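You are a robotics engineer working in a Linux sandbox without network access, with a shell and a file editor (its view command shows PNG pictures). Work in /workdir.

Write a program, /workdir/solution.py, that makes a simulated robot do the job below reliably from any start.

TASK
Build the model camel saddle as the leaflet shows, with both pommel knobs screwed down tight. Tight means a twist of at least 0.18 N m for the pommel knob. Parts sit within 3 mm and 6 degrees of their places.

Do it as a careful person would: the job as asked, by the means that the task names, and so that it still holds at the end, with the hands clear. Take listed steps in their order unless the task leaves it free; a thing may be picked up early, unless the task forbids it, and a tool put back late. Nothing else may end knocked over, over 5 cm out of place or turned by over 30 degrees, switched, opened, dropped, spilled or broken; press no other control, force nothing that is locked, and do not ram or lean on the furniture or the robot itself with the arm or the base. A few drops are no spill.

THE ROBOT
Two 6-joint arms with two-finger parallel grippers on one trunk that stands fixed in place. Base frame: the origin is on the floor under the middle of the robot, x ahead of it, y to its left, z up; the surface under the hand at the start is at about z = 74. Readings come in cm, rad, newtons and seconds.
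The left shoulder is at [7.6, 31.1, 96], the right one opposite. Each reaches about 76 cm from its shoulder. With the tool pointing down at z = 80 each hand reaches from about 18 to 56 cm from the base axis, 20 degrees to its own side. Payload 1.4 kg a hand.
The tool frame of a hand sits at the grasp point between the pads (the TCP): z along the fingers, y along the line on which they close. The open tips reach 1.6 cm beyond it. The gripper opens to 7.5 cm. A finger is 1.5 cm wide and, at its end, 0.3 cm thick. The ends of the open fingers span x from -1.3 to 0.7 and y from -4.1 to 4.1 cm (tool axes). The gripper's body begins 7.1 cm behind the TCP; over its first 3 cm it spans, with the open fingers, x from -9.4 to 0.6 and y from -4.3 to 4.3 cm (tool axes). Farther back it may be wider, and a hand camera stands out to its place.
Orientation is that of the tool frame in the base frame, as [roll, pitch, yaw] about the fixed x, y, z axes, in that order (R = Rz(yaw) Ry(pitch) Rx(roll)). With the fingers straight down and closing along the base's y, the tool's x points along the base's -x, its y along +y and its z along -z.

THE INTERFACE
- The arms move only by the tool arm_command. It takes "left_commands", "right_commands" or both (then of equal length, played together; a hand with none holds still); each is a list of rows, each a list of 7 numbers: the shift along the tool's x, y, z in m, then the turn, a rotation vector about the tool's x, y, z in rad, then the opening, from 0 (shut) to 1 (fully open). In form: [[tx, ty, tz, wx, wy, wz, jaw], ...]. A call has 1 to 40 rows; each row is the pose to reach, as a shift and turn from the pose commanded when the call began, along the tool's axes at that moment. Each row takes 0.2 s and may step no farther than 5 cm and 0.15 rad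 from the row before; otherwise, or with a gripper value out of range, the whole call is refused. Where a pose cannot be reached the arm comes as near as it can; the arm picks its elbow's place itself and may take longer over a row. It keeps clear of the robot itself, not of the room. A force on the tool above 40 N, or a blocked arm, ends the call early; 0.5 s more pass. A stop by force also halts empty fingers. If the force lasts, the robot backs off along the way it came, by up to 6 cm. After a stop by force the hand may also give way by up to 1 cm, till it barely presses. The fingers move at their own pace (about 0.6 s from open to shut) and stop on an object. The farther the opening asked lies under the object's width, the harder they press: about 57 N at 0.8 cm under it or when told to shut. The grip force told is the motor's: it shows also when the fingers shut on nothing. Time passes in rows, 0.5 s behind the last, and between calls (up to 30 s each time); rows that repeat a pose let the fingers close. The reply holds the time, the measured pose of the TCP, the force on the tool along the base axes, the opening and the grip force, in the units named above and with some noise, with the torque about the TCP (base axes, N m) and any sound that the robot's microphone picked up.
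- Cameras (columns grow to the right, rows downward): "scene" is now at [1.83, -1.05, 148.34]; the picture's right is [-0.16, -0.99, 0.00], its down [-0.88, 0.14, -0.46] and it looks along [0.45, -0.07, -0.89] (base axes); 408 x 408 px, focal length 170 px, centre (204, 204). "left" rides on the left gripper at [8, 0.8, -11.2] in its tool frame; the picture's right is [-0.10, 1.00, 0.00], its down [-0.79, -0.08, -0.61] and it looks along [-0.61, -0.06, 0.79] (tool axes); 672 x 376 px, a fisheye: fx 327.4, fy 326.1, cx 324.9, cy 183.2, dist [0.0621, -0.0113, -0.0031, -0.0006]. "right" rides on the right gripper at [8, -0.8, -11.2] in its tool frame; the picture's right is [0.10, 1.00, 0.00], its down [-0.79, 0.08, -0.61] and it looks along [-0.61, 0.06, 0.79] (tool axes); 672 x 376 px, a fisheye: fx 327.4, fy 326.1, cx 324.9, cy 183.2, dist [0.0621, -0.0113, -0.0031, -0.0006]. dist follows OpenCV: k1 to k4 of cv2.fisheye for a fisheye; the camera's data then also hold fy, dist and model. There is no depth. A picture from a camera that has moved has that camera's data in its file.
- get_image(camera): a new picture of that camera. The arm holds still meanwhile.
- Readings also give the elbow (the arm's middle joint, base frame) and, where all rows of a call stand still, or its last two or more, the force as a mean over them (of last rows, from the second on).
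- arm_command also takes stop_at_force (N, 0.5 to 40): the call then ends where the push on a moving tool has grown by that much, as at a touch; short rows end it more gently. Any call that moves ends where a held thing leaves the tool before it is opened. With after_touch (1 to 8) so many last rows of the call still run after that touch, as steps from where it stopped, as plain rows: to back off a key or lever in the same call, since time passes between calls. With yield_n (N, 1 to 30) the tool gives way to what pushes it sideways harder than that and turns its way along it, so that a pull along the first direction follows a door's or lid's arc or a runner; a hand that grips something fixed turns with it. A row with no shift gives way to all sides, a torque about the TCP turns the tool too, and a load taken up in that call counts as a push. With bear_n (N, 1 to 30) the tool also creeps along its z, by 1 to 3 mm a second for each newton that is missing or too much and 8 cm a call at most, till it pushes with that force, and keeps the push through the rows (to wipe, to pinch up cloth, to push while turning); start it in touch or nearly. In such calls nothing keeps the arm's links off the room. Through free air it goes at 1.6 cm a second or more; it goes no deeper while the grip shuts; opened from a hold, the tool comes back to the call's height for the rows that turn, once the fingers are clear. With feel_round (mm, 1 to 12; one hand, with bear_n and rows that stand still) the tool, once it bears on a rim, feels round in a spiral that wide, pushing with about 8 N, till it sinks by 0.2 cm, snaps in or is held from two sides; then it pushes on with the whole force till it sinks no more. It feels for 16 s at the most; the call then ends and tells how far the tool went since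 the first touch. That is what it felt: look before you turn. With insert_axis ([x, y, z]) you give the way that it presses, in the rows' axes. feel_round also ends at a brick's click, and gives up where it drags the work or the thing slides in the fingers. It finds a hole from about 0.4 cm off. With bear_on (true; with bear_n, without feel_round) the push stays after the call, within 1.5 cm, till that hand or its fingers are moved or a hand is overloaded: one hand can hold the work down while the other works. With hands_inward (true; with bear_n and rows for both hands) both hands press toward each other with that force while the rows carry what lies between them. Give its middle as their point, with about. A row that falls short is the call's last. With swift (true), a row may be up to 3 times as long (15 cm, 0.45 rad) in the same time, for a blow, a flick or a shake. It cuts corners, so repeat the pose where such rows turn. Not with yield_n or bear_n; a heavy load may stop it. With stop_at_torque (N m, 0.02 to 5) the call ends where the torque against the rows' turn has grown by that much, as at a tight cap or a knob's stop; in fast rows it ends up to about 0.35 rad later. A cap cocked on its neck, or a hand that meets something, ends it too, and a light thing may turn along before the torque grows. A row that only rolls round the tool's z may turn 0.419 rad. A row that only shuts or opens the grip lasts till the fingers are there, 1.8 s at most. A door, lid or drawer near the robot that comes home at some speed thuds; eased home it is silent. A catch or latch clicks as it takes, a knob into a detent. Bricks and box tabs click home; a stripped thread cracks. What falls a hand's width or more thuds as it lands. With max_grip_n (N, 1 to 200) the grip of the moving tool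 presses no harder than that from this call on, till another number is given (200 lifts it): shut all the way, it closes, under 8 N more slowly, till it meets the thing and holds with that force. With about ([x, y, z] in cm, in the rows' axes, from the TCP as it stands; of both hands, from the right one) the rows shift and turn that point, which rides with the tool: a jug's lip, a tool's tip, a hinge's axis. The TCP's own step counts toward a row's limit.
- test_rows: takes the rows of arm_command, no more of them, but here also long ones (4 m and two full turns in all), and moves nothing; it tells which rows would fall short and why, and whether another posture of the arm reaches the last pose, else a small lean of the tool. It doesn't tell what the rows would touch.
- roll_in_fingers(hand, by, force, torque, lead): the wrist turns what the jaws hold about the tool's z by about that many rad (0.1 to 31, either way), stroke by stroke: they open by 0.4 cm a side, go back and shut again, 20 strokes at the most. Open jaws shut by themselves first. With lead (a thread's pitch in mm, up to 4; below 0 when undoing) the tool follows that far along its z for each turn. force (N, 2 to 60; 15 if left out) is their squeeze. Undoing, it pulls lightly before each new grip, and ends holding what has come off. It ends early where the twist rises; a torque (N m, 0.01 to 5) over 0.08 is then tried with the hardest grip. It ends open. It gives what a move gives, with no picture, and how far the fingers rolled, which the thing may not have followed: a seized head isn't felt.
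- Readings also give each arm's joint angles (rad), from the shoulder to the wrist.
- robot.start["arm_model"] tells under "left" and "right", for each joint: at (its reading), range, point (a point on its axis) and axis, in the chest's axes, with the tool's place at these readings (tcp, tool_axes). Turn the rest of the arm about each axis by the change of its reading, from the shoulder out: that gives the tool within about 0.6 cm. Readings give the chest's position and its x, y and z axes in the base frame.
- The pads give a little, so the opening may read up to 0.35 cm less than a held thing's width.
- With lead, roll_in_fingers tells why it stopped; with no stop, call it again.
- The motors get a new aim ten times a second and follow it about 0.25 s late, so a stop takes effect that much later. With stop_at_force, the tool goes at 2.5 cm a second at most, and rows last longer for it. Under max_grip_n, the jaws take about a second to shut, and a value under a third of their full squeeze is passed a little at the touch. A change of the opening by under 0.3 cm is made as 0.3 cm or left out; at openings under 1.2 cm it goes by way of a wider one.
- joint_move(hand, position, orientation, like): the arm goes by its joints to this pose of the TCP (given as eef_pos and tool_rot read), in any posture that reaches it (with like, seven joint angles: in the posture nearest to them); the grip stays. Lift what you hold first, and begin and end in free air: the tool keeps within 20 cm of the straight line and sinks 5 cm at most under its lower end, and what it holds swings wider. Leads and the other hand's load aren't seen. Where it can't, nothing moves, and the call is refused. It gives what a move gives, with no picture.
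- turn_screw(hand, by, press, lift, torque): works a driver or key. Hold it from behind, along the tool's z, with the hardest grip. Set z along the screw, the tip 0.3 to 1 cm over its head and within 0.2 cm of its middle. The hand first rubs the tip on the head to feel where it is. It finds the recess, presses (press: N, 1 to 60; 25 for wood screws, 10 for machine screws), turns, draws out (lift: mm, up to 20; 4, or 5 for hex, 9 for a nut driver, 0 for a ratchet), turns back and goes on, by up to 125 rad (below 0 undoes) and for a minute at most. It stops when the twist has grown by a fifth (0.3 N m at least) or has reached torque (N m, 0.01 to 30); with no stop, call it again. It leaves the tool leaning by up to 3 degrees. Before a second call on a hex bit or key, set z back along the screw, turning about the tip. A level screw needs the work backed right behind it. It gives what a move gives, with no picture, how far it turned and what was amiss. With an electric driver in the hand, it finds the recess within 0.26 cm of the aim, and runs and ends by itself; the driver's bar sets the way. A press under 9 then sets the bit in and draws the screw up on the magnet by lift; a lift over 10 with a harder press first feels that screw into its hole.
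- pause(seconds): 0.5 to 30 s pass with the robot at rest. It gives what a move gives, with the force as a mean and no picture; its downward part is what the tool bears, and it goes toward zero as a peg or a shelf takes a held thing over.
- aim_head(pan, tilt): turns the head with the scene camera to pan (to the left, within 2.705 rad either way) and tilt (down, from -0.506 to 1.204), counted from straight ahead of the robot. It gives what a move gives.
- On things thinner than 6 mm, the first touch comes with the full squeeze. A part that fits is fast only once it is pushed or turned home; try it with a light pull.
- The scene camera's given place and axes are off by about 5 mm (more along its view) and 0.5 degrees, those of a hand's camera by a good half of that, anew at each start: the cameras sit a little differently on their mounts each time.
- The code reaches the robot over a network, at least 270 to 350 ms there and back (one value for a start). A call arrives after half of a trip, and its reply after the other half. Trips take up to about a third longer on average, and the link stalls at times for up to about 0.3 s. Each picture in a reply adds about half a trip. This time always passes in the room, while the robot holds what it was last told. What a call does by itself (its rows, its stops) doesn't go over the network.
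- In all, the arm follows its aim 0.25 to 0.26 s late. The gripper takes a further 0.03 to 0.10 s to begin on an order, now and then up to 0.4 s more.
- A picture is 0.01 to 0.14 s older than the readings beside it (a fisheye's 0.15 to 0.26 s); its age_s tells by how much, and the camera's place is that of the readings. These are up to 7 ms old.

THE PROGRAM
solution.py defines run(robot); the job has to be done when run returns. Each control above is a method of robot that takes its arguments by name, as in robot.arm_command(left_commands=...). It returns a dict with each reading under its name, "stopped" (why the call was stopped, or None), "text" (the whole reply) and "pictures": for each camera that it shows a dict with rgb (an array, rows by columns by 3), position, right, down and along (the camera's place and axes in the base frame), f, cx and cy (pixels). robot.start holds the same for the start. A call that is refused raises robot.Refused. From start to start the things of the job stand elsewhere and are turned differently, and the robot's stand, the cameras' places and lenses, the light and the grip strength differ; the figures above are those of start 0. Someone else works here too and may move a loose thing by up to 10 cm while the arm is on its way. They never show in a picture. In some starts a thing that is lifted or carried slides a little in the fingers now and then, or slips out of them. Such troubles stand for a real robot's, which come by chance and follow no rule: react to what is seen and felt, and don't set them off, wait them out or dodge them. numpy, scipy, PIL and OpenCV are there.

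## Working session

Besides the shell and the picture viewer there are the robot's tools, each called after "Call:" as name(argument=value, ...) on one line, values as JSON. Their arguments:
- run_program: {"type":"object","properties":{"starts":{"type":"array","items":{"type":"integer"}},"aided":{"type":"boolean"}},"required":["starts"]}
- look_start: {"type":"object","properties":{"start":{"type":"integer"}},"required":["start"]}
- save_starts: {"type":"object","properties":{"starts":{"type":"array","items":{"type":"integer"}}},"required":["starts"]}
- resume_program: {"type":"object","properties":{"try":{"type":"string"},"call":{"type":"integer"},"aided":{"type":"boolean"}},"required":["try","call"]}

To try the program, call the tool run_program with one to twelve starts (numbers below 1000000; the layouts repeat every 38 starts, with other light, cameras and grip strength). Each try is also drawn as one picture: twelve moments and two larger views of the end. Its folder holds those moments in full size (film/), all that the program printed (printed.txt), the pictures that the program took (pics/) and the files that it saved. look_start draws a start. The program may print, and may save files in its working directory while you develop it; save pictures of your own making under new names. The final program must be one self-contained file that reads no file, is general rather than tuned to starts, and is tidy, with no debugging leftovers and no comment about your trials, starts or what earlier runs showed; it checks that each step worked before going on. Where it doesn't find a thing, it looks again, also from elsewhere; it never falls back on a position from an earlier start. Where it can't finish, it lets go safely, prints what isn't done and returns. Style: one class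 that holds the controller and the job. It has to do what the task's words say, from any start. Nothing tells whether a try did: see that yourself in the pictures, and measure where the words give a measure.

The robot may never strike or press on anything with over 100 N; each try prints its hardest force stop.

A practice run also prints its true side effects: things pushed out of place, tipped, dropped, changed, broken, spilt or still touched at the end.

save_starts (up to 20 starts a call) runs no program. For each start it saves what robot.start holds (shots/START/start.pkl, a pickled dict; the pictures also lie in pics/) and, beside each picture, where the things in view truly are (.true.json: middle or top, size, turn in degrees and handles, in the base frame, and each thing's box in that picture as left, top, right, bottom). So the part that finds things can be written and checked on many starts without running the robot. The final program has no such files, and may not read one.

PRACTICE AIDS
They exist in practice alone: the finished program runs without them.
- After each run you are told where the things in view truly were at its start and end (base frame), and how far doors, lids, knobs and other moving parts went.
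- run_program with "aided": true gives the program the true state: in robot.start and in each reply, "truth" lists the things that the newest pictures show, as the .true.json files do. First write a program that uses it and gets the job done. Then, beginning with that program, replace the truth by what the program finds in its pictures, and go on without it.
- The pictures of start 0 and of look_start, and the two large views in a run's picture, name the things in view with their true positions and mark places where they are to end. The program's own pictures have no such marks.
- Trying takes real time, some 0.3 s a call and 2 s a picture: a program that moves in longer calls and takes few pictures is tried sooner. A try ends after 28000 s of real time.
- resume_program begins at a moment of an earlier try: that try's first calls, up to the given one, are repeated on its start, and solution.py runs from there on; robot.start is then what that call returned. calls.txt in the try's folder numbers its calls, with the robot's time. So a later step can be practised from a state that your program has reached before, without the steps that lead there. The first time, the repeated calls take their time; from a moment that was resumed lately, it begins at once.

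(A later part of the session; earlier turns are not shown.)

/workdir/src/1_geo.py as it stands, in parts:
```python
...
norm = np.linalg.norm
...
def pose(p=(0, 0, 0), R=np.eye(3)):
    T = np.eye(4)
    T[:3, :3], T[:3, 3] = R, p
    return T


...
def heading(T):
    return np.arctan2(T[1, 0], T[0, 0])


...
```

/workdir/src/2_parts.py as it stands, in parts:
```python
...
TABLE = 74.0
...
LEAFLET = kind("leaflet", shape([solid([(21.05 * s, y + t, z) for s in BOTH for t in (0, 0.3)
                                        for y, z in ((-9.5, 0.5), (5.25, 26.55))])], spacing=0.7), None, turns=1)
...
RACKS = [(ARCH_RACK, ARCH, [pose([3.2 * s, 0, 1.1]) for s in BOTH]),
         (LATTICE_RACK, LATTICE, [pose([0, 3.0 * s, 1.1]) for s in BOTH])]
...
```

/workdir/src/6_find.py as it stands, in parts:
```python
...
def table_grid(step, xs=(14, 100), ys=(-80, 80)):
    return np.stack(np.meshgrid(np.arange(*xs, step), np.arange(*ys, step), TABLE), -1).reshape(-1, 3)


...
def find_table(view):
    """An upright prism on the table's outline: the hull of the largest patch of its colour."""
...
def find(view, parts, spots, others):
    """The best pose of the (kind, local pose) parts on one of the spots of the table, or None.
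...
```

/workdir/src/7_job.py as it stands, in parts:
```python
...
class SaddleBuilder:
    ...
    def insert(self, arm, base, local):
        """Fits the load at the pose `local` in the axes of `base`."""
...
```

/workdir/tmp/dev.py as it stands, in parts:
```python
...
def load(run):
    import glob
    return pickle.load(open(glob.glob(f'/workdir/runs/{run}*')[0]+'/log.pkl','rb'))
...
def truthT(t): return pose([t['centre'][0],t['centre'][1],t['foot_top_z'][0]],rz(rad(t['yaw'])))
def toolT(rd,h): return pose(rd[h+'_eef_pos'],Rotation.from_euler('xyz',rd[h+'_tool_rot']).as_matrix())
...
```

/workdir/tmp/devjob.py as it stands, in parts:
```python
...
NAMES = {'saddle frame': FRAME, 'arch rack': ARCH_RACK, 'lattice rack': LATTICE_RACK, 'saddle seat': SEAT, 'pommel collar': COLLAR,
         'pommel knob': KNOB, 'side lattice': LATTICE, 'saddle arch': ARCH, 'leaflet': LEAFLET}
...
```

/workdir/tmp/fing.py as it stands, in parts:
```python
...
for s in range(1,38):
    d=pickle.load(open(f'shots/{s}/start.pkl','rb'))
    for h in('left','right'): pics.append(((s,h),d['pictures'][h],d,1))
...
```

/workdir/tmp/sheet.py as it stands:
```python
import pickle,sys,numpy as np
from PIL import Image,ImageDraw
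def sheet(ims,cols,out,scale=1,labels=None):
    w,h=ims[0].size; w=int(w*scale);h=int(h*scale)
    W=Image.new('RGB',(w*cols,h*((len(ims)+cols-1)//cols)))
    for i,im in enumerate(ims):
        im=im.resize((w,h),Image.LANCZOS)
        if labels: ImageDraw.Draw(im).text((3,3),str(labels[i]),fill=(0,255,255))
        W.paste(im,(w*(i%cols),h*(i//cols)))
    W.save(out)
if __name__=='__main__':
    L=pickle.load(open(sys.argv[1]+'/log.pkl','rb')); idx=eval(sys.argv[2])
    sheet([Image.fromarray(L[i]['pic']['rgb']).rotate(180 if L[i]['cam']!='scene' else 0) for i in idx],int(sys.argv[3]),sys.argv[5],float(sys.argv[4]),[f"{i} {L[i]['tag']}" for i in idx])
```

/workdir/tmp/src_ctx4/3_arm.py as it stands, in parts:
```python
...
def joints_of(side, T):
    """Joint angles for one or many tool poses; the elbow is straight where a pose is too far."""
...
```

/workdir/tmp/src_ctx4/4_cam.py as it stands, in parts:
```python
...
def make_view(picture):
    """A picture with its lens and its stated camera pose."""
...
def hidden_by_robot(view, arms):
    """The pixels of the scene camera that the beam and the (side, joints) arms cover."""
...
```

```bash
cd /workdir && cat tmp/devjob.py tmp/dev.py tmp/build.py tmp/lay.py; ls; ls tmp; ls tries 2>/dev/null | tail -20
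```

```text
import pickle, time, traceback
np.set_printoptions(precision=2, suppress=True, linewidth=200)
NAMES = {'saddle frame': FRAME, 'arch rack': ARCH_RACK, 'lattice rack': LATTICE_RACK, 'saddle seat': SEAT, 'pommel collar': COLLAR,
         'pommel knob': KNOB, 'side lattice': LATTICE, 'saddle arch': ARCH, 'leaflet': LEAFLET}
def truthT(t): return pose([t['centre'][0], t['centre'][1], t['foot_top_z'][0]], rz(rad(t['yaw'])))
def six(T): return untwist(T) * [1, 1, 1, 57.3, 57.3, 57.3]
NOTES = open('notes.txt' if 'KIND_DEV' not in globals() else '/dev/null', 'w')
class Tap:
    def __init__(s, robot): s.r = robot; s.n = 0; s.start = robot.start; s.Refused = robot.Refused; s.last = robot.start; s.truth = robot.start.get('truth', [])
    def __getattr__(s, name):
        def f(**kw):
            r = getattr(s.r, name)(**kw); s.n += 1; s.last = r
            if r.get('truth'): s.truth = r['truth']
            return r
        return f
class Dev(SaddleBuilder):
    def __init__(s, robot):
        s.log = []; s.depth = 0; R = Tap(robot)
        if 'left' not in R.start.get('pictures', {}) or 'right' not in R.start['pictures']:
            R.start = dict(R.pause(seconds=1)); R.start['pictures'] = {}; R.start['truth'] = []
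            for c in ('left', 'right', 'scene'):
                r = R.get_image(camera=c); R.start['pictures'].update(r['pictures']); R.start['truth'] += r.get('truth') or []
        super().__init__(R)
    def p(s, *a): print(f'[{s.robot.n}]', *a, file=NOTES, flush=True)
    def snap(s):
        return dict(arms=[dict(vars(a), load=None if a.load is None else s.things.index(a.load)) for a in s.arms],
                    things=[dict(vars(t), tag=None, found=None, kind=t.kind.name, base=None if t.base is None else s.things.index(t.base)) for t in s.things])
    def send(s, arm, path, *a, **o):
        r = super().send(arm, path, *a, **o); poses = [tool_of(arm.side, path[-1])]
        odd = {k: v for k, v in r.items() if v and not k.startswith(('left_', 'right_', 'chest', 'head', 'time', 'text', 'truth', 'pictures')) and 'allow' not in k}
        s.log.append(dict(n=s.robot.n, what='send', arm=arm.name, goal=poses[-1], read=arm.read, aim=arm.aim, touch=bool(a and a[0] or o.get('touch')), last=path[-1] - path[max(len(path) - 6, 0)], force=r[arm.name + '_contact_force']))
        if VERBOSE > 2 or odd and not o.get("stop_at_torque"): s.p('  send', arm.name, len(poses), 'miss', six(pose(-poses[-1][:3, 3]) @ arm.read @ pose(R=poses[-1][:3, :3].T)), 'F', r[arm.name + '_contact_force'], 'w', arm.width, odd or '')
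        return r
    def picture(s, camera):
        v = super().picture(camera)
        s.log.append(dict(n=s.robot.n, what='pic', cam=camera, truth=s.robot.last.get('truth'), **s.snap())); return v
    def match(s, view, things, search=0.):
        top = not s.depth; s.depth += 1; C = view.T; T0 = [t.T for t in things]; t0 = time.process_time()
        try: super().match(view, things, search)
        finally: s.depth -= 1
        if top:
            s.log.append(dict(n=s.robot.n, what='match', cam=view.T, **s.snap()))
            if VERBOSE > 1 or any(t.seen is False for t in things):
                s.p('  match', view.arm.name[0], 'cam', six(inv(C) @ view.T).round(1), ' '.join(f"{t.kind.name.replace(' ', '')[-7:]}{'' if t.seen else '!!'}:{t.found.share:.2f}/{t.found.worst:.2f}n{t.found.amount:.0f}d{norm((t.T - T)[:3, 3]):.1f}" for t, T in zip(things, T0) if t.seen is not None), f'{time.process_time() - t0:.1f}s')
    def held_error(s, a):
        """true place of the load less the believed one, in the load's axes, gauge taken from the nearest big thing"""
        s.bodies(); tr = s.robot.last.get('truth') or []; L = a.load
        c = [t for t in tr if NAMES.get(t['name']) is L.kind]
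        ref = [(norm((o.T - L.T)[:2, 3]), o.T @ inv(min(truthT(t) @ o.kind.turns, key=lambda A: gap(A, o.T)[1]))) for o in s.standing() if not o.kind.round
               for t in tr if NAMES.get(t['name']) is o.kind and norm((truthT(t) - o.T)[:3, 3]) < 2]
        if not c: return ''
        G = min(ref, key=lambda r: r[0])[1] if ref else np.eye(4)
        t = min(c, key=lambda t: norm((truthT(t) - L.T)[:3, 3])); C = L.kind.form.hull.middle
        return f"true-believed {apply(inv(L.T) @ G, t['centre']) - C} yaw {wrap(t['yaw'] - np.degrees(heading(inv(G) @ L.T)), 180) * (not L.kind.round):.1f} tilt {t['tilt']}/{np.degrees(np.arccos(min(L.T[2, 2], 1))):.1f}"
    def measure_hold(s, view):
        a = view.arm; H = a.hold; K = a.taken
        try: super().measure_hold(view)
        finally:
            f = s.last_fit
            if VERBOSE > 1 or norm((a.hold - H)[:3, 3]) > .25 or K is not a.taken: s.p('  hold' + '*' * (K is not a.taken), a.load.kind.name, f'{f.share:.2f} {f.worst:.2f} n{f.amount:.0f} c{f.cost:.0f}', six(inv(K) @ a.hold), s.held_error(a))
            s.log.append(dict(n=s.robot.n, what='hold', cam=view.T, **s.snap()))
    def come_down(s, arm, thing, goal, heights, *a):
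        n = s.robot.n; super().come_down(arm, thing, goal, heights, *a); G = raised(goal(), heights[-1]); T = s.tool(arm)
        s.log.append(dict(n=s.robot.n, what='down', more=(s.robot.n - n) // 2 - len(heights), err=s.held_error(arm) if arm.load else ''))
        if VERBOSE > 1 or (s.robot.n - n) // 2 - len(heights) > 2: s.p(' down', (s.robot.n - n) // 2 - len(heights), 'more; miss', T[:3, 3] - G[:3, 3], six(T @ inv(G))[3:], s.held_error(arm) if arm.load else '')
    def pick(s, plan, errand=None):
        arm, thing, take = plan.arm, plan.thing, plan.take
        s.p('PICK', arm.name[0], thing.kind.name, thing.T[:2, 3].round(), 'at', take[:2, 3].round(1), 'pitch', round(np.degrees(np.arccos(-take[2, 2]))), 'yaw', round(np.degrees(heading(take @ pose(R=DOWN)))), f'cost {plan.cost:.1f}')
        super().pick(plan, errand)
        if VERBOSE > 1: s.p(' picked w', arm.width, 'error', six(s.error_at(arm, arm.read)))
    def spot(s, view, thing, radius):
        was = thing.lost; T = thing.T; super().spot(view, thing, radius)
        if thing.T is not T:
            c = [norm((truthT(t) - thing.T)[:3, 3]) for t in s.robot.truth if NAMES.get(t['name']) is thing.kind]
            if VERBOSE > 1 or was < 99 or c and min(c) > 2: s.p('found', thing.kind.name, thing.T[:2, 3].round(1), view.arm and view.arm.name, 'moved', round(min(norm((T - thing.T)[:3, 3]), 99), 1), 'err', c and round(min(c), 1))
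    def calibrate(s, arm):
        M = arm.mount
        try: super().calibrate(arm)
        finally: s.p('calib', arm.name[0], six(inv(M) @ arm.mount)[:3], 'err', six(s.error_at(arm, arm.read)).round(1))
    def thread_holds(s, arm, post):
        r = super().thread_holds(arm, post); a, b, rise = s.last_fit
        s.p(f'  pull {r} stayed {a.share:.2f} lifted {b.share:.2f} n{a.amount:.0f} rise {rise:.2f}', [round(t['foot_top_z'][0] - TABLE, 1) for t in s.robot.truth if t['name'] in ('saddle arch', 'pommel knob')]); return r
    def survey(s):
        super().survey(); s.p('surveyed')
    def check_seat(s, view, thing):
        T = thing.T
        try: super().check_seat(view, thing)
        finally:
            f = s.last_fit; s.log.append(dict(n=s.robot.n, what='seat', kind=thing.kind.name, share=f.share, dz=(f.poses[0] - T)[2, 3]))
            if VERBOSE > 1 or f.share < .45 or abs((f.poses[0] - T)[2, 3]) > .2: s.p(f'  seat {f.share:.2f} dz {(f.poses[0] - T)[2, 3]:.2f}')
    def attempt(s, action, *a):
        def g(*a):
            try: action(*a)
            except Exception as x:
                s.p('TROUBLE', " < ".join(f"{f.name}:{f.lineno}" for f in traceback.extract_tb(x.__traceback__)[::-1][:9] if f.name not in ('g', 'work')).replace('SaddleBuilder', '')); raise
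        if action == s.retreat: return super().attempt(action, *a)
        return super().attempt(g, *a)
    def stroke(s, arm, start, axis, idle, careful):
        r = super().stroke(arm, start, axis, idle, careful)
        if VERBOSE > 1 or r[1] > .08: s.p('  stroke', np.array(r), 'idle', np.array([np.median(idle), np.std(idle[:60]), len(idle)]), 'lag', np.degrees(joints_of(arm.side, arm.aim) - s.joints(arm))[5].round(1))
        return r
    def set_down(s, arm, target):
        s.p('SET DOWN', target[:3, 3], round(np.degrees(heading(target)))); super().set_down(arm, target)
    def insert(s, arm, base, local):
        n = len([e for e in s.log if e['what'] == 'down']); k = arm.load.kind
        super().insert(arm, base, local); D = [e for e in s.log if e['what'] == 'down'][n:]
        if k is not KNOB and len(D) > 1: s.p('INSERT tries', len(D), D[0]['err'])
    def show(s):
        tr = s.robot.truth; fr = [t for t in tr if t['name'] == 'saddle frame']
        if fr:
            B = inv(truthT(fr[0])); o = ''
            for t in tr:
                q = apply(B, [*t['centre'][:2], t['foot_top_z'][0]])
                if abs(q[0]) < 12 and abs(q[1]) < 8 and t is not fr[0]: o += f" {t['name'].split()[1]}{q} y{wrap(t['yaw'] - fr[0]['yaw'], 180):.0f} t{t['tilt']}"
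            s.p(' truth frame', fr[0]['centre'][:2], fr[0]['yaw'], o)
    def build(s):
        try: super().build()
        except Exception as x: s.p("FAILED", repr(x), " < ".join(f"{f.name}:{f.lineno}" for f in traceback.extract_tb(x.__traceback__)[::-1][:7]))
        finally: s.show(); pickle.dump(s.log, open('log.pkl', 'wb'))
def run(robot): Dev(robot).build()
VERBOSE = 1
import pickle,sys,time,json
from PIL import Image
import glob
for f in sorted(glob.glob('/workdir/src/[1-7]_*.py')): exec(compile(open(f).read(),f,'exec'))
sys.path.insert(0,'/workdir/tmp')
from sheet import sheet
np.set_printoptions(precision=2,suppress=True,linewidth=200)
def load(run):
    import glob
    return pickle.load(open(glob.glob(f'/workdir/runs/{run}*')[0]+'/log.pkl','rb'))
def overlay(view,bodies,scale=2,crop=None,others=(),pad=20):
    im=cv2.resize(view.rgb,None,fx=scale,fy=scale,interpolation=cv2.INTER_CUBIC);allp=[]
    for i,(f,T) in enumerate(bodies):
        e=visible_edges(view,f,T,[b for j,b in enumerate(bodies) if j!=i]+list(others),most=5000)
        for p,s in zip(e.pixels,e.sign):
            q=(p+.5)*scale-.5
            cv2.circle(im,(int(q[0]*16),int(q[1]*16)),14,(0,255,0) if s else (0,200,255),-1,cv2.LINE_AA,4)
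        allp.append(e.pixels)
    im=Image.fromarray(im)
    if crop:
        a=np.vstack(allp)
        if len(a):
            c=(a.min(0)+a.max(0))/2*scale; im=im.crop((int(c[0]-crop[0]/2),int(c[1]-crop[1]/2),int(c[0]-crop[0]/2)+crop[0],int(c[1]-crop[1]/2)+crop[1]))
    return im.rotate(180) if view.bend is not None else im
def truthT(t): return pose([t['centre'][0],t['centre'][1],t['foot_top_z'][0]],rz(rad(t['yaw'])))
def toolT(rd,h): return pose(rd[h+'_eef_pos'],Rotation.from_euler('xyz',rd[h+'_tool_rot']).as_matrix())
def zoom(view,u0,v0,w,h,scale):
    # crop of the raw (unrotated) picture with a pixel grid
    im=cv2.resize(view.rgb[v0:v0+h,u0:u0+w],None,fx=scale,fy=scale,interpolation=cv2.INTER_CUBIC)
    im=(255*(im/255.)**.7).astype(np.uint8)
    for u in range((u0//20+1)*20,u0+w,20):
        x=int((u-u0+.5)*scale);cv2.line(im,(x,0),(x,8),(0,255,255));cv2.putText(im,str(u),(x-12,20),0,.4,(0,255,255))
        for v in range((v0//20+1)*20,v0+h,20): cv2.circle(im,(x,int((v-v0+.5)*scale)),1,(0,255,255),-1)
    for v in range((v0//20+1)*20,v0+h,20):
        y=int((v-v0+.5)*scale);cv2.line(im,(0,y),(8,y),(0,255,255));cv2.putText(im,str(v),(10,y+4),0,.4,(0,255,255))
    return Image.fromarray(im)
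def crude_blind(v,h):
    pts=np.array([[0,0],[560,0],[572,90],[520,170],[442,242],[428,242],[436,80],[356,80],[356,50],[278,50],[278,226],[260,228],[148,86],[215,30],[215,0]])
    if h=='left': pts=np.array([[150,0],[117,86],[150,150],[257,244],[270,244],[256,92],[345,84],[345,46],[422,46],[424,230],[438,230],[558,88],[490,20],[490,0]])
    else: pts=pts[1:]
    m=np.zeros((376,672),np.uint8);cv2.fillPoly(m,[np.int32([671,375]-pts)],1)
    v.blind=cv2.dilate(m,np.ones((7,7),np.uint8))>0
def rectify(v,T,xs,ys,ppc=40):
    # picture on the plane z=0 of T
    X,Y=np.meshgrid(np.arange(xs[0],xs[1],1/ppc),np.arange(ys[1],ys[0],-1/ppc))
    px=project(v,apply(inv(v.T)@T,np.dstack([X,Y,0*X]))).astype(np.float32)
    im=cv2.remap(v.rgb,px,None,cv2.INTER_CUBIC);im=(255*(im/255.)**.65).astype(np.uint8)
    for x in range(int(np.ceil(xs[0])),int(xs[1])+1):
        cv2.putText(im,str(x),(int((x-xs[0])*ppc)-4,12),0,.4,(0,255,255))
        for y in range(int(np.ceil(ys[0])),int(ys[1])+1): cv2.circle(im,(int((x-xs[0])*ppc),int((ys[1]-y)*ppc)),1,(0,255,255),-1)
    for y in range(int(np.ceil(ys[0])),int(ys[1])+1): cv2.putText(im,str(y),(2,int((ys[1]-y)*ppc)+4),0,.4,(0,255,255))
    return Image.fromarray(im)
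KIND_DEV=1
exec(open('/workdir/tmp/devjob.py').read())
KIND={k.name:k for k in NAMES.values()}
def pics(folder):
    """picture log entries with views (stated camera pose)"""
    L=pickle.load(open(folder+'/log.pkl','rb'));P=[e for e in L if e['what']=='pic']
    files=[f for f in sorted(glob.glob(folder+'/pics/*.png'),key=lambda f:int(f.split('/')[-1].split('_')[0])) if not f.split('/')[-1].startswith('000')]
    assert len(files)>=len(P),(len(files),len(P))
    for e,f in zip(P,files[len(files)-len(P):]): e['file']=f;assert e['cam'] in f
    return L,P
def viewof(f):
    return make_view({**json.load(open(f[:-3]+'json')),'rgb':np.array(Image.open(f).convert('RGB'))})
def alltruth(P):
    out=[]
    for e in P:
        for t in e['truth'] or []:
            if t['name'] in NAMES and not any(o['name']==t['name'] and norm(np.subtract(o['centre'],t['centre']))<1 for o in out): out.append(t)
    return out
def state_at(L,n,what=None):
    return [e for e in L if e['n']==n and 'things' in e and (what is None or e['what']==what)][-1]
def shot(folder,n,scale=1.5,raw=False,gamma=.7,box=None):
    """overlay of the believed state after the picture of call n"""
    L,P=CACHE.setdefault(folder,None) or CACHE.__setitem__(folder,pics(folder)) or CACHE[folder]
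    e=[p for p in P if p['n']<=n][-1];v=viewof(e['file']);s=state_at(L,e['n'])
    if e['cam']!='scene':
        A=s['arms'][e['cam']=='right'];v.T=s['cam'] if not isinstance(s['cam'],str) else v.T;v.blind=hidden_by_hand(v,A['mount'],A['width'])
    v.rgb=(255*(v.rgb/255.)**gamma).astype(np.uint8)
    im=overlay(v,[] if raw else [(KIND[t['kind']].form,t['T']) for t in s['things']],scale)
    return im.crop([int(b*scale) for b in box]) if box else im
CACHE={}
import sys,glob
parts=[open(f).read().rstrip('\n') for f in sorted(glob.glob('/workdir/src/[1-7]_*.py'))]+[open(f'/workdir/tmp/{a}.py').read() for a in sys.argv[1:]]
open('/workdir/solution.py','w').write('\n\n\n'.join(parts)+'\n')
compile(open('/workdir/solution.py').read(),'s','exec')
exec(open('/workdir/tmp/dev.py').read())
for s in range(38):
    tr=[]
    for f in glob.glob(f'shots/{s}/pics/*.true.json'):
        d=json.load(open(f)); d=d if isinstance(d,list) else d.get('things',d)
        for t in d:
            if not any(o['name']==t['name'] and norm(np.subtract(o['centre'],t['centre']))<1 for o in tr): tr.append(t)
    if s==0: print([t for t in tr if t['name']=='clay pot'])
    o=f'{s:2d}'
    for n in ('clay pot','leaflet'):
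        o+=' '+n[:4]+' '+' '.join(f"({t['centre'][0]:.0f},{t['centre'][1]:.0f}"+(f",{t['yaw']:.0f})" if n=='leaflet' else ')') for t in tr if t['name']==n)
    o+=' | '+' '.join(n.split()[-1][:3]+''.join(f"({t['centre'][0]:.0f},{t['centre'][1]:.0f})" for t in tr if t['name']==n) for n in ('saddle frame','arch rack','lattice rack','saddle seat','pommel collar','pommel knob'))
    print(o)
old
pics
runs
shots
solution.py
src
start0
tmp
a.png
aid.py
aided.py
b.png
ba.py
ba005.pkl
ba005b.pkl
ba2.py
base.py
base2.py
build.py
cams.py
cams005.pkl
cams008.pkl
col.pkl
col.py
data.py
dead.py
dev.py
devjob.py
e1.py
ed.py
exp.py
exp2.py
exp3.py
fing.py
ft.py
ft2.py
ft3.py
hold2.py
holdtest.py
job.py
kfit.py
kin.py
lay.py
lay2.py
mkstate.py
models0.py
mounts006.pkl
o1.txt
o2.txt
params.py
pol.py
res.pkl
sends.py
sheet.py
slide.py
src_ctx4
state.py
t.py
tab.py
v.png
v2.py
```

```bash
cd /workdir && ls runs | tail -12; python3 tmp/lay.py
```

```text
019_start0
020_start0
021_start0
021_start1
022_start0
022_start1
023_start0
023_start2
023_start3
023_start4
023_start5
023_start6
[]
 0 clay  leaf  | fra(40,3) rac(46,24) rac(51,-24) sea(33,-36) col(31,32)(59,34) kno(61,-29)(38,-17)
 1 clay  leaf (73,3,-90) | fra(32,5) rac(49,33) rac(46,-20) sea(28,-22) col(50,8)(29,20) kno(48,-43)(49,-33)
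 2 clay  leaf (70,14,-92) | fra(33,16) rac(46,47) rac(50,-2) sea(30,-7) col(44,29)(26,44) kno(47,-19)(63,-14)
 3 clay  leaf (70,8,-96) | fra(34,-1) rac(47,19) rac(50,-21) sea(25,-24) col(32,33)(40,35) kno(35,-39)(39,-30)
 4 clay  leaf  | fra(42,6) rac(46,37) rac(48,-18) sea(30,-26) col(48,49)(28,7) kno(31,-36)(61,-16)
 5 clay  leaf  | fra(58,-3) rac rac(40,-28) sea(25,-23) col(41,4)(49,20) kno(34,-4)(28,-37)
 6 clay  leaf (72,22,-90) | fra(48,16) rac(47,39) rac(48,-8) sea(32,-27) col(23,13)(27,46) kno(22,4)(27,-1)
 7 clay  leaf  | fra(38,21) rac(41,39) rac(45,-6) sea(24,-12) col(21,24)(22,42) kno(49,-22)(70,-5)
 8 clay  leaf (69,-4,-90) | fra(40,3) rac(48,28) rac(45,-28) sea(30,-24) col(19,18)(34,27) kno(58,-32)(52,-43)
 9 clay  leaf  | fra(48,18) rac(47,44) rac sea(41,-26) col(34,46)(31,38) kno(52,-24)(45,4)
10 clay  leaf  | fra(34,-2) rac(46,18) rac(56,-20) sea(38,-24) col(38,34)(24,16) kno(39,-36)(66,-40)
11 clay  leaf  | fra(34,17) rac(48,36) rac(45,-14) sea(34,-36) col(28,31)(55,19) kno(32,-9)(46,2)
12 clay  leaf  | fra(43,18) rac(49,40) rac(42,-19) sea(48,1) col(24,20)(24,27) kno(54,-15)(65,-23)
13 clay  leaf (62,40,-49) | fra(36,-0) rac(32,36) rac sea(60,-14) col(41,28)(39,22) kno(42,-18)(50,15)
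14 clay  leaf (68,23,-92) | fra(41,15) rac(36,39) rac(37,-13) sea(21,2) col(48,38)(25,21) kno(39,-30)(66,-15)
15 clay  leaf (71,5,-90) | fra(35,9) rac(38,30) rac(46,-16) sea(36,-21) col(53,23)(21,26) kno(30,-39)(23,-4)
16 clay  leaf (69,4,-97) | fra(40,10) rac(46,38) rac(50,-17) sea(33,-24) col(32,45)(51,25) kno(56,-31)(41,-3)
17 clay  leaf  | fra(39,14) rac(45,40) rac(51,-10) sea(29,-16) col(31,43)(22,45) kno(40,-7)(60,-11)
18 clay  leaf  | fra(53,10) rac(53,38) rac(53,-14) sea(34,-18) col(38,13)(28,21) kno(68,3)(55,-27)
19 clay  leaf (68,11,-83) | fra(42,6) rac(38,32) rac(47,-21) sea(30,-20) col(20,6)(22,32) kno(42,-42)(60,-37)
20 clay  leaf  | fra(44,12) rac(51,39) rac sea(28,-10) col(38,28)(28,10) kno(56,-31)(58,-3)
21 clay  leaf (69,26,-88) | fra(42,20) rac(38,48) rac(52,-6) sea(36,-10) col(22,28)(22,9) kno(47,-20)(56,-28)
22 clay  leaf  | fra(43,5) rac(36,28) rac sea(40,-19) col(55,23)(41,47) kno(25,-20)(65,-37)
23 clay  leaf (68,14,-86) | fra(40,8) rac(44,30) rac(50,-18) sea(30,-23) col(19,19) kno(49,-31)(61,-24)
24 clay  leaf  | fra(42,15) rac(35,38) rac(41,-9) sea(27,-8) col(37,51)(21,15) kno(51,-24)(54,-4)
25 clay  leaf (72,1,-90) | fra(44,6) rac(37,30) rac(50,-15) sea(23,4) col(36,50)(24,28) kno(38,-29)(47,-35)
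26 clay  leaf  | fra(49,8) rac(45,30) rac(54,-20) sea(26,-17) col(29,-1)(52,40) kno(47,-34)(63,-38)
27 clay  leaf  | fra(36,22) rac(49,49) rac(50,-4) sea(38,-23) col(20,48)(35,50) kno(33,-2)(57,10)
28 clay  leaf  | fra(49,20) rac(51,43) rac sea(40,-9) col(51,55)(26,27) kno(33,-15)(41,-28)
29 clay  leaf (69,3,-85) | fra(36,8) rac(42,33) rac(43,-18) sea(26,-18) col(27,38)(51,3) kno(38,-41)(59,-33)
30 clay  leaf  | fra(45,17) rac(49,40) rac(51,-15) sea(29,-30) col(27,2)(37,40) kno(46,-31)(71,-6)
31 clay  leaf  | fra(52,8) rac(41,29) rac sea(37,-35) col(64,30)(30,8) kno(41,-5)(36,-20)
32 clay  leaf  | fra(48,6) rac(53,27) rac sea(49,-22) col(35,18)(52,49) kno(38,-5)(42,-11)
33 clay  leaf  | fra(46,7) rac(48,34) rac(54,-21) sea(39,-20) col(22,23)(33,32) kno(72,-29)(56,-34)
34 clay  leaf (72,14,-92) | fra(46,12) rac(40,35) rac(39,-15) sea(23,-16) col(26,8) kno(61,-22)(50,-27)
35 clay  leaf (72,12,-89) | fra(30,18) rac(42,44) rac(50,-8) sea(27,-14) col(25,37)(48,18) kno(46,-32)(57,-22)
36 clay  leaf  | fra(50,9) rac(40,30) rac(50,-14) sea(31,-25) col(23,38)(26,12) kno(66,-10)(70,-27)
37 clay  leaf  | fra(42,9) rac(54,33) rac(48,-15) sea(32,-20) col(32,26)(32,47) kno(75,-20)(41,-30)
```

```bash
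cd /workdir && cat tmp/ft.py; cat tmp/mkstate.py; cat tmp/ed.py; ls shots | wc -l; ls shots; python3 - <<'E'
import json,glob
for s in (5,13):
    for f in glob.glob(f'shots/{s}/pics/*.true.json'):
        d=json.load(open(f)); d=d if isinstance(d,list) else d.get('things',d)
        print(f,[(t['name'],[round(x) for x in t['centre']],t['yaw']) for t in d])
E
```

```text
exec(open('/workdir/tmp/dev.py').read())
I=np.eye(4)
GROUPS=[[(LEAFLET,I)],[(FRAME,I)]]+[[(r,I)]+[(IN_RACK[r.name][0],T) for T in IN_RACK[r.name][1]] for r in (ARCH_RACK,LATTICE_RACK)]+[[(SEAT,I)]]+[[(KNOB,I)]]*2+[[(COLLAR,I)]]*2
def test(v,tr,name,groups=GROUPS,tab=None,others=(),step=1.5):
    global LOG
    t0=time.time();tab=tab or find_table(v);others=list(others);o=name
    for parts in groups:
        LOG=[];k=parts[0][0];g=table_grid(step/(1+(k in(KNOB,COLLAR))),(14,100),(-80,80));g=g[depth_in(tab,g)>-3];T=find(v,parts,g,others);c=[truthT(t) for t in tr if NAMES.get(t['name']) is k]
        near=lambda T:any(norm((T-C)[:3,3])<3 and abs(wrap(heading(T)-heading(C),2*np.pi/len(k.turns)))<.2 for C in c)
        good=max([l for l in LOG if near(l[1])],key=lambda l:sum(l[2:5]),default=None);bad=max([l for l in LOG if not near(l[1])],key=lambda l:sum(l[2:5]),default=None)
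        f=lambda l:'/'.join(f'{x*100:.0f}' for x in l[2:5]) if l else '-'
        o+=f" |{k.name[:2]} {'NONE' if T is None else ('?' if not c else '%.1f'%min(norm((T-C)[:3,3]) for C in c) if near(T) else 'WRONG')} {f(good)} {f(bad)}"
        if T is not None: others+=[(s.form,T@l) for s,l in parts]
    print(o,f'{time.time()-t0:.0f}s',flush=True);return tab,others
def scene(d):
    L,P=pics(d);e=[p for p in P if p['cam']=='scene'][0];v=viewof(e['file'])
    v.blind=hidden_by_robot(v,[(s,np.array([1.2*s,0,1.7,1.2,0,0])) for s in (1,-1)]);return v,P
if __name__=='__main__':
  ims=[]
  for d in sorted(glob.glob('runs/008*')):
    v,P=scene(d);tab,B=test(v,alltruth(P),d[14:],GROUPS[:5])
    c=tab.corners[tab.corners[:,2]>0]*[1,1,0]+[0,0,TABLE];v.rgb[v.blind]//=2;cv2.polylines(v.rgb,[cv2.convexHull(np.int32(pixels_of(v,c)))],True,(255,0,255));ims.append(overlay(v,B,1).crop((0,100,408,330)))
  sheet(ims,4,'tmp/v.png',1,['']*12)
# usage: mkstate.py folder  -> tmp/state.py embeds the last snapshot
import sys,base64
exec(open('/workdir/tmp/dev.py').read())
L=pickle.load(open(sys.argv[1]+'/log.pkl','rb'));n=int(sys.argv[2]) if len(sys.argv)>2 else 1e9
s=[e for e in L if 'things' in e and e['n']<=n][-1]
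open('/workdir/tmp/state.py','w').write(f'''import base64
STATE = pickle.loads(base64.b64decode({base64.b64encode(pickle.dumps(dict(arms=s['arms'],things=s['things'])))!r}))
def restore(s):
    K = {{k.name: k for k in NAMES.values()}}
    s.things = [Record(**dict(t, tag=object(), kind=K[t['kind']])) for t in STATE['things']]
    for t in s.things: t.base = None if t.base is None else s.things[t.base]
    for a, d in zip(s.arms, STATE['arms']):
        vars(a).update({{k: v for k, v in d.items() if k not in ('read', 'width')}}); a.load = None if a.load is None else s.things[a.load]
    s.frame = next(t for t in s.things if t.kind is FRAME)
''')
class Ed:
    def __init__(s,f): s.f='/workdir/'+f; s.s=open(s.f).read()
    def sub(s,a,b):
        assert s.s.count(a)==1,(s.s.count(a),a); s.s=s.s.replace(a,b); s.w(); return s
    def cut(s,a,b,new):
        i=s.s.index(a); j=s.s.index(b,i+1) if b else len(s.s); s.s=s.s[:i]+new+s.s[j:]; s.w(); return s
    def w(s): open(s.f,'w').write(s.s)
38
0
1
10
11
12
13
14
15
16
17
18
19
2
20
21
22
23
24
25
26
27
28
29
3
30
31
32
33
34
35
36
37
4
5
6
7
8
9
shots/5/pics/000_scene.true.json [('saddle frame', [58, -3, 75], 56.0), ('saddle arch', [77, 13, 83], -137.0), ('side lattice', [39, -26, 79], -159.0), ('pommel collar', [41, 4, 76], 102.0), ('saddle arch', [72, 9, 83], -137.0), ('side lattice', [41, -31, 79], -159.0), ('pommel collar', [49, 20, 76], 137.0), ('saddle seat', [25, -23, 75], 30.0), ('pommel knob', [34, -4, 76], 21.0), ('pommel knob', [28, -37, 76], -81.0), ('lattice rack', [40, -28, 75], -159.0)]
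shots/5/pics/000_right.true.json [('saddle frame', [58, -3, 75], 56.0), ('saddle arch', [77, 13, 83], -137.0), ('side lattice', [39, -26, 79], -159.0), ('pommel collar', [41, 4, 76], 102.0), ('saddle arch', [72, 9, 83], -137.0), ('side lattice', [41, -31, 79], -159.0), ('pommel collar', [49, 20, 76], 137.0), ('saddle seat', [25, -23, 75], 30.0), ('pommel knob', [34, -4, 76], 21.0), ('pommel knob', [28, -37, 76], -81.0), ('lattice rack', [40, -28, 75], -159.0)]
shots/5/pics/000_left.true.json [('saddle frame', [58, -3, 75], 56.0), ('saddle arch', [77, 13, 83], -137.0), ('side lattice', [39, -26, 79], -159.0), ('pommel collar', [41, 4, 76], 102.0), ('saddle arch', [72, 9, 83], -137.0), ('side lattice', [41, -31, 79], -159.0), ('pommel collar', [49, 20, 76], 137.0), ('saddle seat', [25, -23, 75], 30.0), ('pommel knob', [34, -4, 76], 21.0), ('pommel knob', [28, -37, 76], -81.0), ('lattice rack', [40, -28, 75], -159.0)]
shots/13/pics/000_scene.true.json [('saddle frame', [36, 0, 75], -44.0), ('saddle arch', [29, 38, 83], -43.0), ('side lattice', [68, -6, 79], -26.0), ('pommel collar', [41, 28, 76], 174.0), ('saddle arch', [34, 33, 83], -43.0), ('side lattice', [70, -1, 79], -26.0), ('pommel collar', [39, 22, 76], -32.0), ('saddle seat', [60, -14, 75], -44.0), ('pommel knob', [42, -18, 76], 111.0), ('pommel knob', [50, 15, 76], -165.0), ('arch rack', [32, 36, 75], -43.0), ('leaflet', [62, 40, 87], -49.0)]
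shots/13/pics/000_right.true.json [('saddle frame', [36, 0, 75], -44.0), ('saddle arch', [29, 38, 83], -43.0), ('side lattice', [68, -6, 79], -26.0), ('pommel collar', [41, 28, 76], 174.0), ('saddle arch', [34, 33, 83], -43.0), ('side lattice', [70, -1, 79], -26.0), ('pommel collar', [39, 22, 76], -32.0), ('saddle seat', [60, -14, 75], -44.0), ('pommel knob', [42, -18, 76], 111.0), ('pommel knob', [50, 15, 76], -165.0), ('arch rack', [32, 36, 75], -43.0), ('leaflet', [62, 40, 87], -49.0)]
shots/13/pics/000_left.true.json [('saddle frame', [36, 0, 75], -44.0), ('saddle arch', [29, 38, 83], -43.0), ('side lattice', [68, -6, 79], -26.0), ('pommel collar', [41, 28, 76], 174.0), ('saddle arch', [34, 33, 83], -43.0), ('side lattice', [70, -1, 79], -26.0), ('pommel collar', [39, 22, 76], -32.0), ('saddle seat', [60, -14, 75], -44.0), ('pommel knob', [42, -18, 76], 111.0), ('pommel knob', [50, 15, 76], -165.0), ('arch rack', [32, 36, 75], -43.0), ('leaflet', [62, 40, 87], -49.0)]
```

Call:
save_starts(starts=[43,51,39,81,61,72])

```text
shots/43: start.pkl, pics/000_scene.true.json, pics/000_right.true.json, pics/000_left.true.json
shots/51: start.pkl, pics/000_scene.true.json, pics/000_right.true.json, pics/000_left.true.json
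shots/39: start.pkl, pics/000_scene.true.json, pics/000_right.true.json, pics/000_left.true.json
shots/81: start.pkl, pics/000_scene.true.json, pics/000_right.true.json, pics/000_left.true.json
shots/61: start.pkl, pics/000_scene.true.json, pics/000_right.true.json, pics/000_left.true.json
shots/72: start.pkl, pics/000_scene.true.json, pics/000_right.true.json, pics/000_left.true.json
```

```bash
cd /workdir && cat > tmp/lay3.py <<'E'
exec(open('/workdir/tmp/dev.py').read())
def truth_of(s):
    tr=[]
    for f in glob.glob(f'shots/{s}/pics/*.true.json'):
        d=json.load(open(f)); d=d if isinstance(d,list) else d.get('things',d)
        for t in d:
            if not any(o['name']==t['name'] and norm(np.subtract(o['centre'],t['centre']))<1 for o in tr): tr.append(t)
    return tr
if __name__=='__main__':
  for s in (5,43,81,13,51,1,39,23,61,34,72):
    tr=truth_of(s)
    print(s,' '.join(n.split()[-1][:3]+''.join(f"({t['centre'][0]:.0f},{t['centre'][1]:.0f},{t['yaw']:.0f})" for t in tr if t['name']==n) for n in ('leaflet','saddle frame','arch rack','lattice rack','saddle arch','saddle seat','pommel collar','pommel knob')), [t['foot_top_z'][0] for t in tr if t['name']=='saddle frame'])
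E
python3 tmp/lay3.py; python3 - <<'E'
import sys; sys.path.insert(0,'/workdir/tmp')
from PIL import Image
from sheet import sheet
ims=[Image.open(f'/workdir/shots/{s}/pics/000_scene.png') for s in (5,43,13,23)]
sheet(ims,2,'/workdir/tmp/v.png',1.5,['5','43','13','23'])
E
```

```text
5 lea fra(58,-3,56) rac rac(40,-28,-159) arc(77,13,-137)(72,9,-137) sea(25,-23,30) col(41,4,102)(49,20,137) kno(34,-4,21)(28,-37,-81) [74.0]
43 lea(75,-18,-135) fra(58,-3,56) rac rac(40,-28,-159) arc(77,13,-137)(72,9,-137) sea(25,-23,30) col(41,4,102)(49,20,137) kno(34,-4,21)(28,-37,-81) [74.0]
81 lea fra(58,-3,56) rac rac(40,-28,-159) arc(77,13,-137)(72,9,-137) sea(25,-23,30) col(41,4,102)(49,20,137) kno(34,-4,21)(28,-37,-81) [74.0]
13 lea(62,40,-49) fra(36,-0,-44) rac(32,36,-43) rac arc(29,38,-43)(34,33,-43) sea(60,-14,-44) col(41,28,174)(39,22,-32) kno(42,-18,111)(50,15,-165) [74.0]
51 lea(62,40,-49) fra(36,-0,-44) rac(32,36,-43) rac(69,-3,-26) arc(29,38,-43)(34,33,-43) sea(60,-14,-44) col(41,28,174)(39,22,-32) kno(42,-18,111)(50,15,-165) [74.0]
1 lea(73,3,-90) fra(32,5,-169) rac(49,33,-79) rac(46,-20,-94) arc(49,36,-79)(50,29,-79) sea(28,-22,110) col(50,8,131)(29,20,116) kno(48,-43,-19)(49,-33,100) [74.0]
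39 lea fra(32,5,-169) rac(49,33,-79) rac(46,-20,-94) arc(49,36,-79)(50,29,-79) sea(28,-22,110) col(50,8,131)(29,20,116) kno(48,-43,-19)(49,-33,100) [74.0]
23 lea(68,14,-86) fra(40,8,-147) rac(44,30,-90) rac(50,-18,-92) arc(44,33,-90)(44,27,-90) sea(30,-23,-124) col(19,19,53) kno(49,-31,-126)(61,-24,-80) [74.0]
61 lea(68,14,-86) fra(40,8,-147) rac(44,30,-90) rac(50,-18,-92) arc(44,33,-90)(44,27,-90) sea(30,-23,-124) col(19,19,53) kno(49,-31,-126)(61,-24,-80) [74.0]
34 lea(72,14,-92) fra(46,12,-118) rac(40,35,-93) rac(39,-15,-88) arc(40,38,-93)(40,32,-93) sea(23,-16,-102) col(26,8,158) kno(61,-22,101)(50,-27,-93) [74.0]
72 lea(72,14,-92) fra(46,12,-118) rac(40,35,-93) rac(39,-15,-88) arc(40,38,-93)(40,32,-93) sea(23,-16,-102) col(47,48,-90)(26,8,158) kno(61,-22,101)(50,-27,-93) [74.0]
```

View /workdir/tmp/v.png

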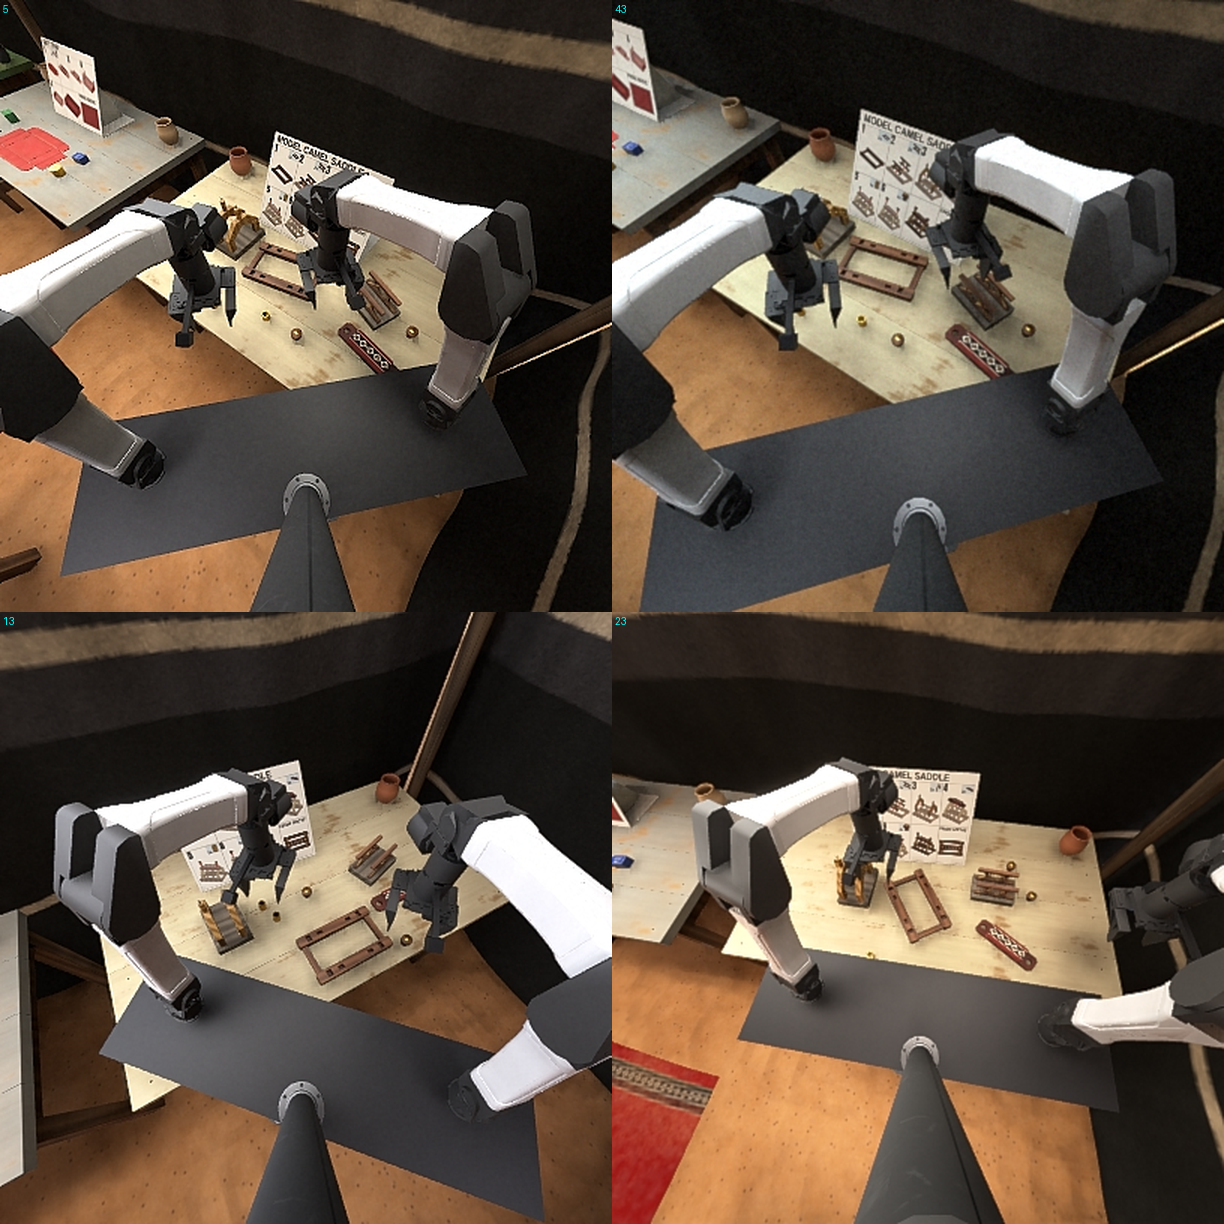

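```bash
cd /workdir && cp -r src tmp/src_ctx5 && cat > tmp/mklay.py <<'E'
exec(open('/workdir/tmp/lay3.py').read().split("if __name__")[0])
out={}
for s in range(38):
    tr=truth_of(s)
    for k in (38,76):
        for t in truth_of(s+k):
            if not any(o['name']==t['name'] and norm(np.subtract(o['centre'],t['centre']))<1 for o in tr): tr.append(t)
    st=pickle.load(open(f'shots/{s}/start.pkl','rb')); v=make_view(st['pictures']['scene'])
    v.blind=hidden_by_robot(v,[(sd,joints_of(sd,toolT(st,h))) for sd,h in ((1,'left'),(-1,'right'))])
    T={k:[truthT(t) for t in tr if NAMES.get(t['name']) is K] for k,K in KIND.items()}
    for r,c,pl in RACKS:
        a,b=T[c.name]; T[r.name]=[pose([*(a+b)[:2,3]/2,TABLE],a[:3,:3])]
    lf=T['leaflet'][0] if T['leaflet'] else None
    if lf is None:
        lf=find(v,[(LEAFLET,np.eye(4))],table_grid(1.5,(55,85),(-25,45)),[])
    out[s]=dict(T=T,leaflet=lf,start={k:x for k,x in st.items()})
    for p in out[s]['start']['pictures'].values(): p['rgb']=p['rgb'][:1,:1]*0+0 if False else p['rgb']
    tab=find_table(v);c=tab.corners[tab.corners[:,2]>0][:,:2]
    out[s]['corners']=c
    print(s,len(T['collar']),None if lf is None else (lf[:3,3].round(),round(np.degrees(heading(lf)))),bool(T['leaflet']),c.min(0),c.max(0))
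    del out[s]['start']
pickle.dump(out,open('tmp/layouts.pkl','wb'))
E
python3 tmp/mklay.py
```

```text
0 2 (array([76., -8., 74.]), -88) False [ 21. -63.] [89. 63.]
1 2 (array([73.,  3., 74.]), -90) True [ 21. -56.] [83. 11.]
2 2 (array([70., 14., 74.]), -92) True [ 21. -43.] [85. 62.]
3 2 (array([70.,  8., 74.]), -96) True [ 21. -57.] [85.  5.]
4 2 (array([71., 13., 74.]), -94) False [ 21. -29.] [87. 73.]
5 2 (array([ 75., -18.,  74.]), -135) True [ 21. -21.] [58. 18.]
6 2 (array([72., 22., 74.]), -90) True [ 21. -47.] [88. 65.]
7 2 (array([71., 25., 74.]), -89) False [ 21. -47.] [85. 66.]
8 2 (array([69., -4., 74.]), -90) True [ 21. -62.] [84. 48.]
9 2 (array([78., 17., 74.]), -86) False [ 23. -47.] [93. 56.]
10 2 None False [ 21. -56.] [90.  0.]
11 2 (array([71.,  6., 74.]), -93) False [ 21. -53.] [86. 31.]
12 2 (array([75.,  9., 74.]), -94) False [ 21. -52.] [90. 58.]
13 2 (array([62., 40., 74.]), -49) True [ 21. -15.] [116.  34.]
14 2 (array([68., 23., 74.]), -92) True [ 21. -46.] [84. 43.]
15 2 (array([71.,  5., 74.]), -90) True [ 21. -45.] [62. 51.]
16 2 (array([69.,  4., 74.]), -97) True [ 21. -52.] [84. 55.]
17 2 (array([74., 20., 74.]), -93) False [ 21. -48.] [91. 64.]
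18 2 (array([84., 13., 74.]), -90) False [ 23. -52.] [95. 58.]
19 2 (array([68., 11., 74.]), -83) True [ 21. -57.] [85. 50.]
20 2 (array([75., 23., 74.]), -90) False [ 21. -53.] [90. 73.]
21 2 (array([69., 26., 74.]), -88) True [ 21. -42.] [84. 48.]
22 2 (array([77., 10., 74.]), -84) False [ 21. -57.] [91. 56.]
23 1 (array([68., 14., 74.]), -86) True [ 21. -58.] [84. 50.]
24 2 (array([71., 23., 74.]), -80) False [ 21. -48.] [85. 55.]
25 2 (array([72.,  1., 74.]), -90) True [ 21. -45.] [62. 55.]
26 2 (array([77.,  2., 74.]), -91) False [ 21. -57.] [90. 68.]
27 2 (array([72., 17., 74.]), -91) False [ 21. -42.] [86. 84.]
28 2 (array([77., 19., 74.]), -91) False [ 21. -42.] [90. 58.]
29 2 (array([69.,  3., 74.]), -85) True [ 21. -54.] [65. 51.]
30 2 (array([70., 20., 74.]), -86) False [ 21. -52.] [89. 63.]
31 2 (array([81.,  9., 74.]), -92) False [ 24. -59.] [96. 52.]
32 2 (array([83., 14., 74.]), -90) False [ 23. -52.] [96. 56.]
33 2 (array([74., 10., 74.]), -95) False [ 21. -58.] [90. 68.]
34 2 (array([72., 14., 74.]), -92) True [ 21. -45.] [63. 49.]
35 2 (array([72., 12., 74.]), -89) True [ 21. -47.] [85. 25.]
36 2 (array([78., 21., 74.]), -88) False [ 21. -54.] [92. 53.]
37 2 (array([76.,  6., 74.]), -86) False [ 21. -53.] [90. 59.]
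```

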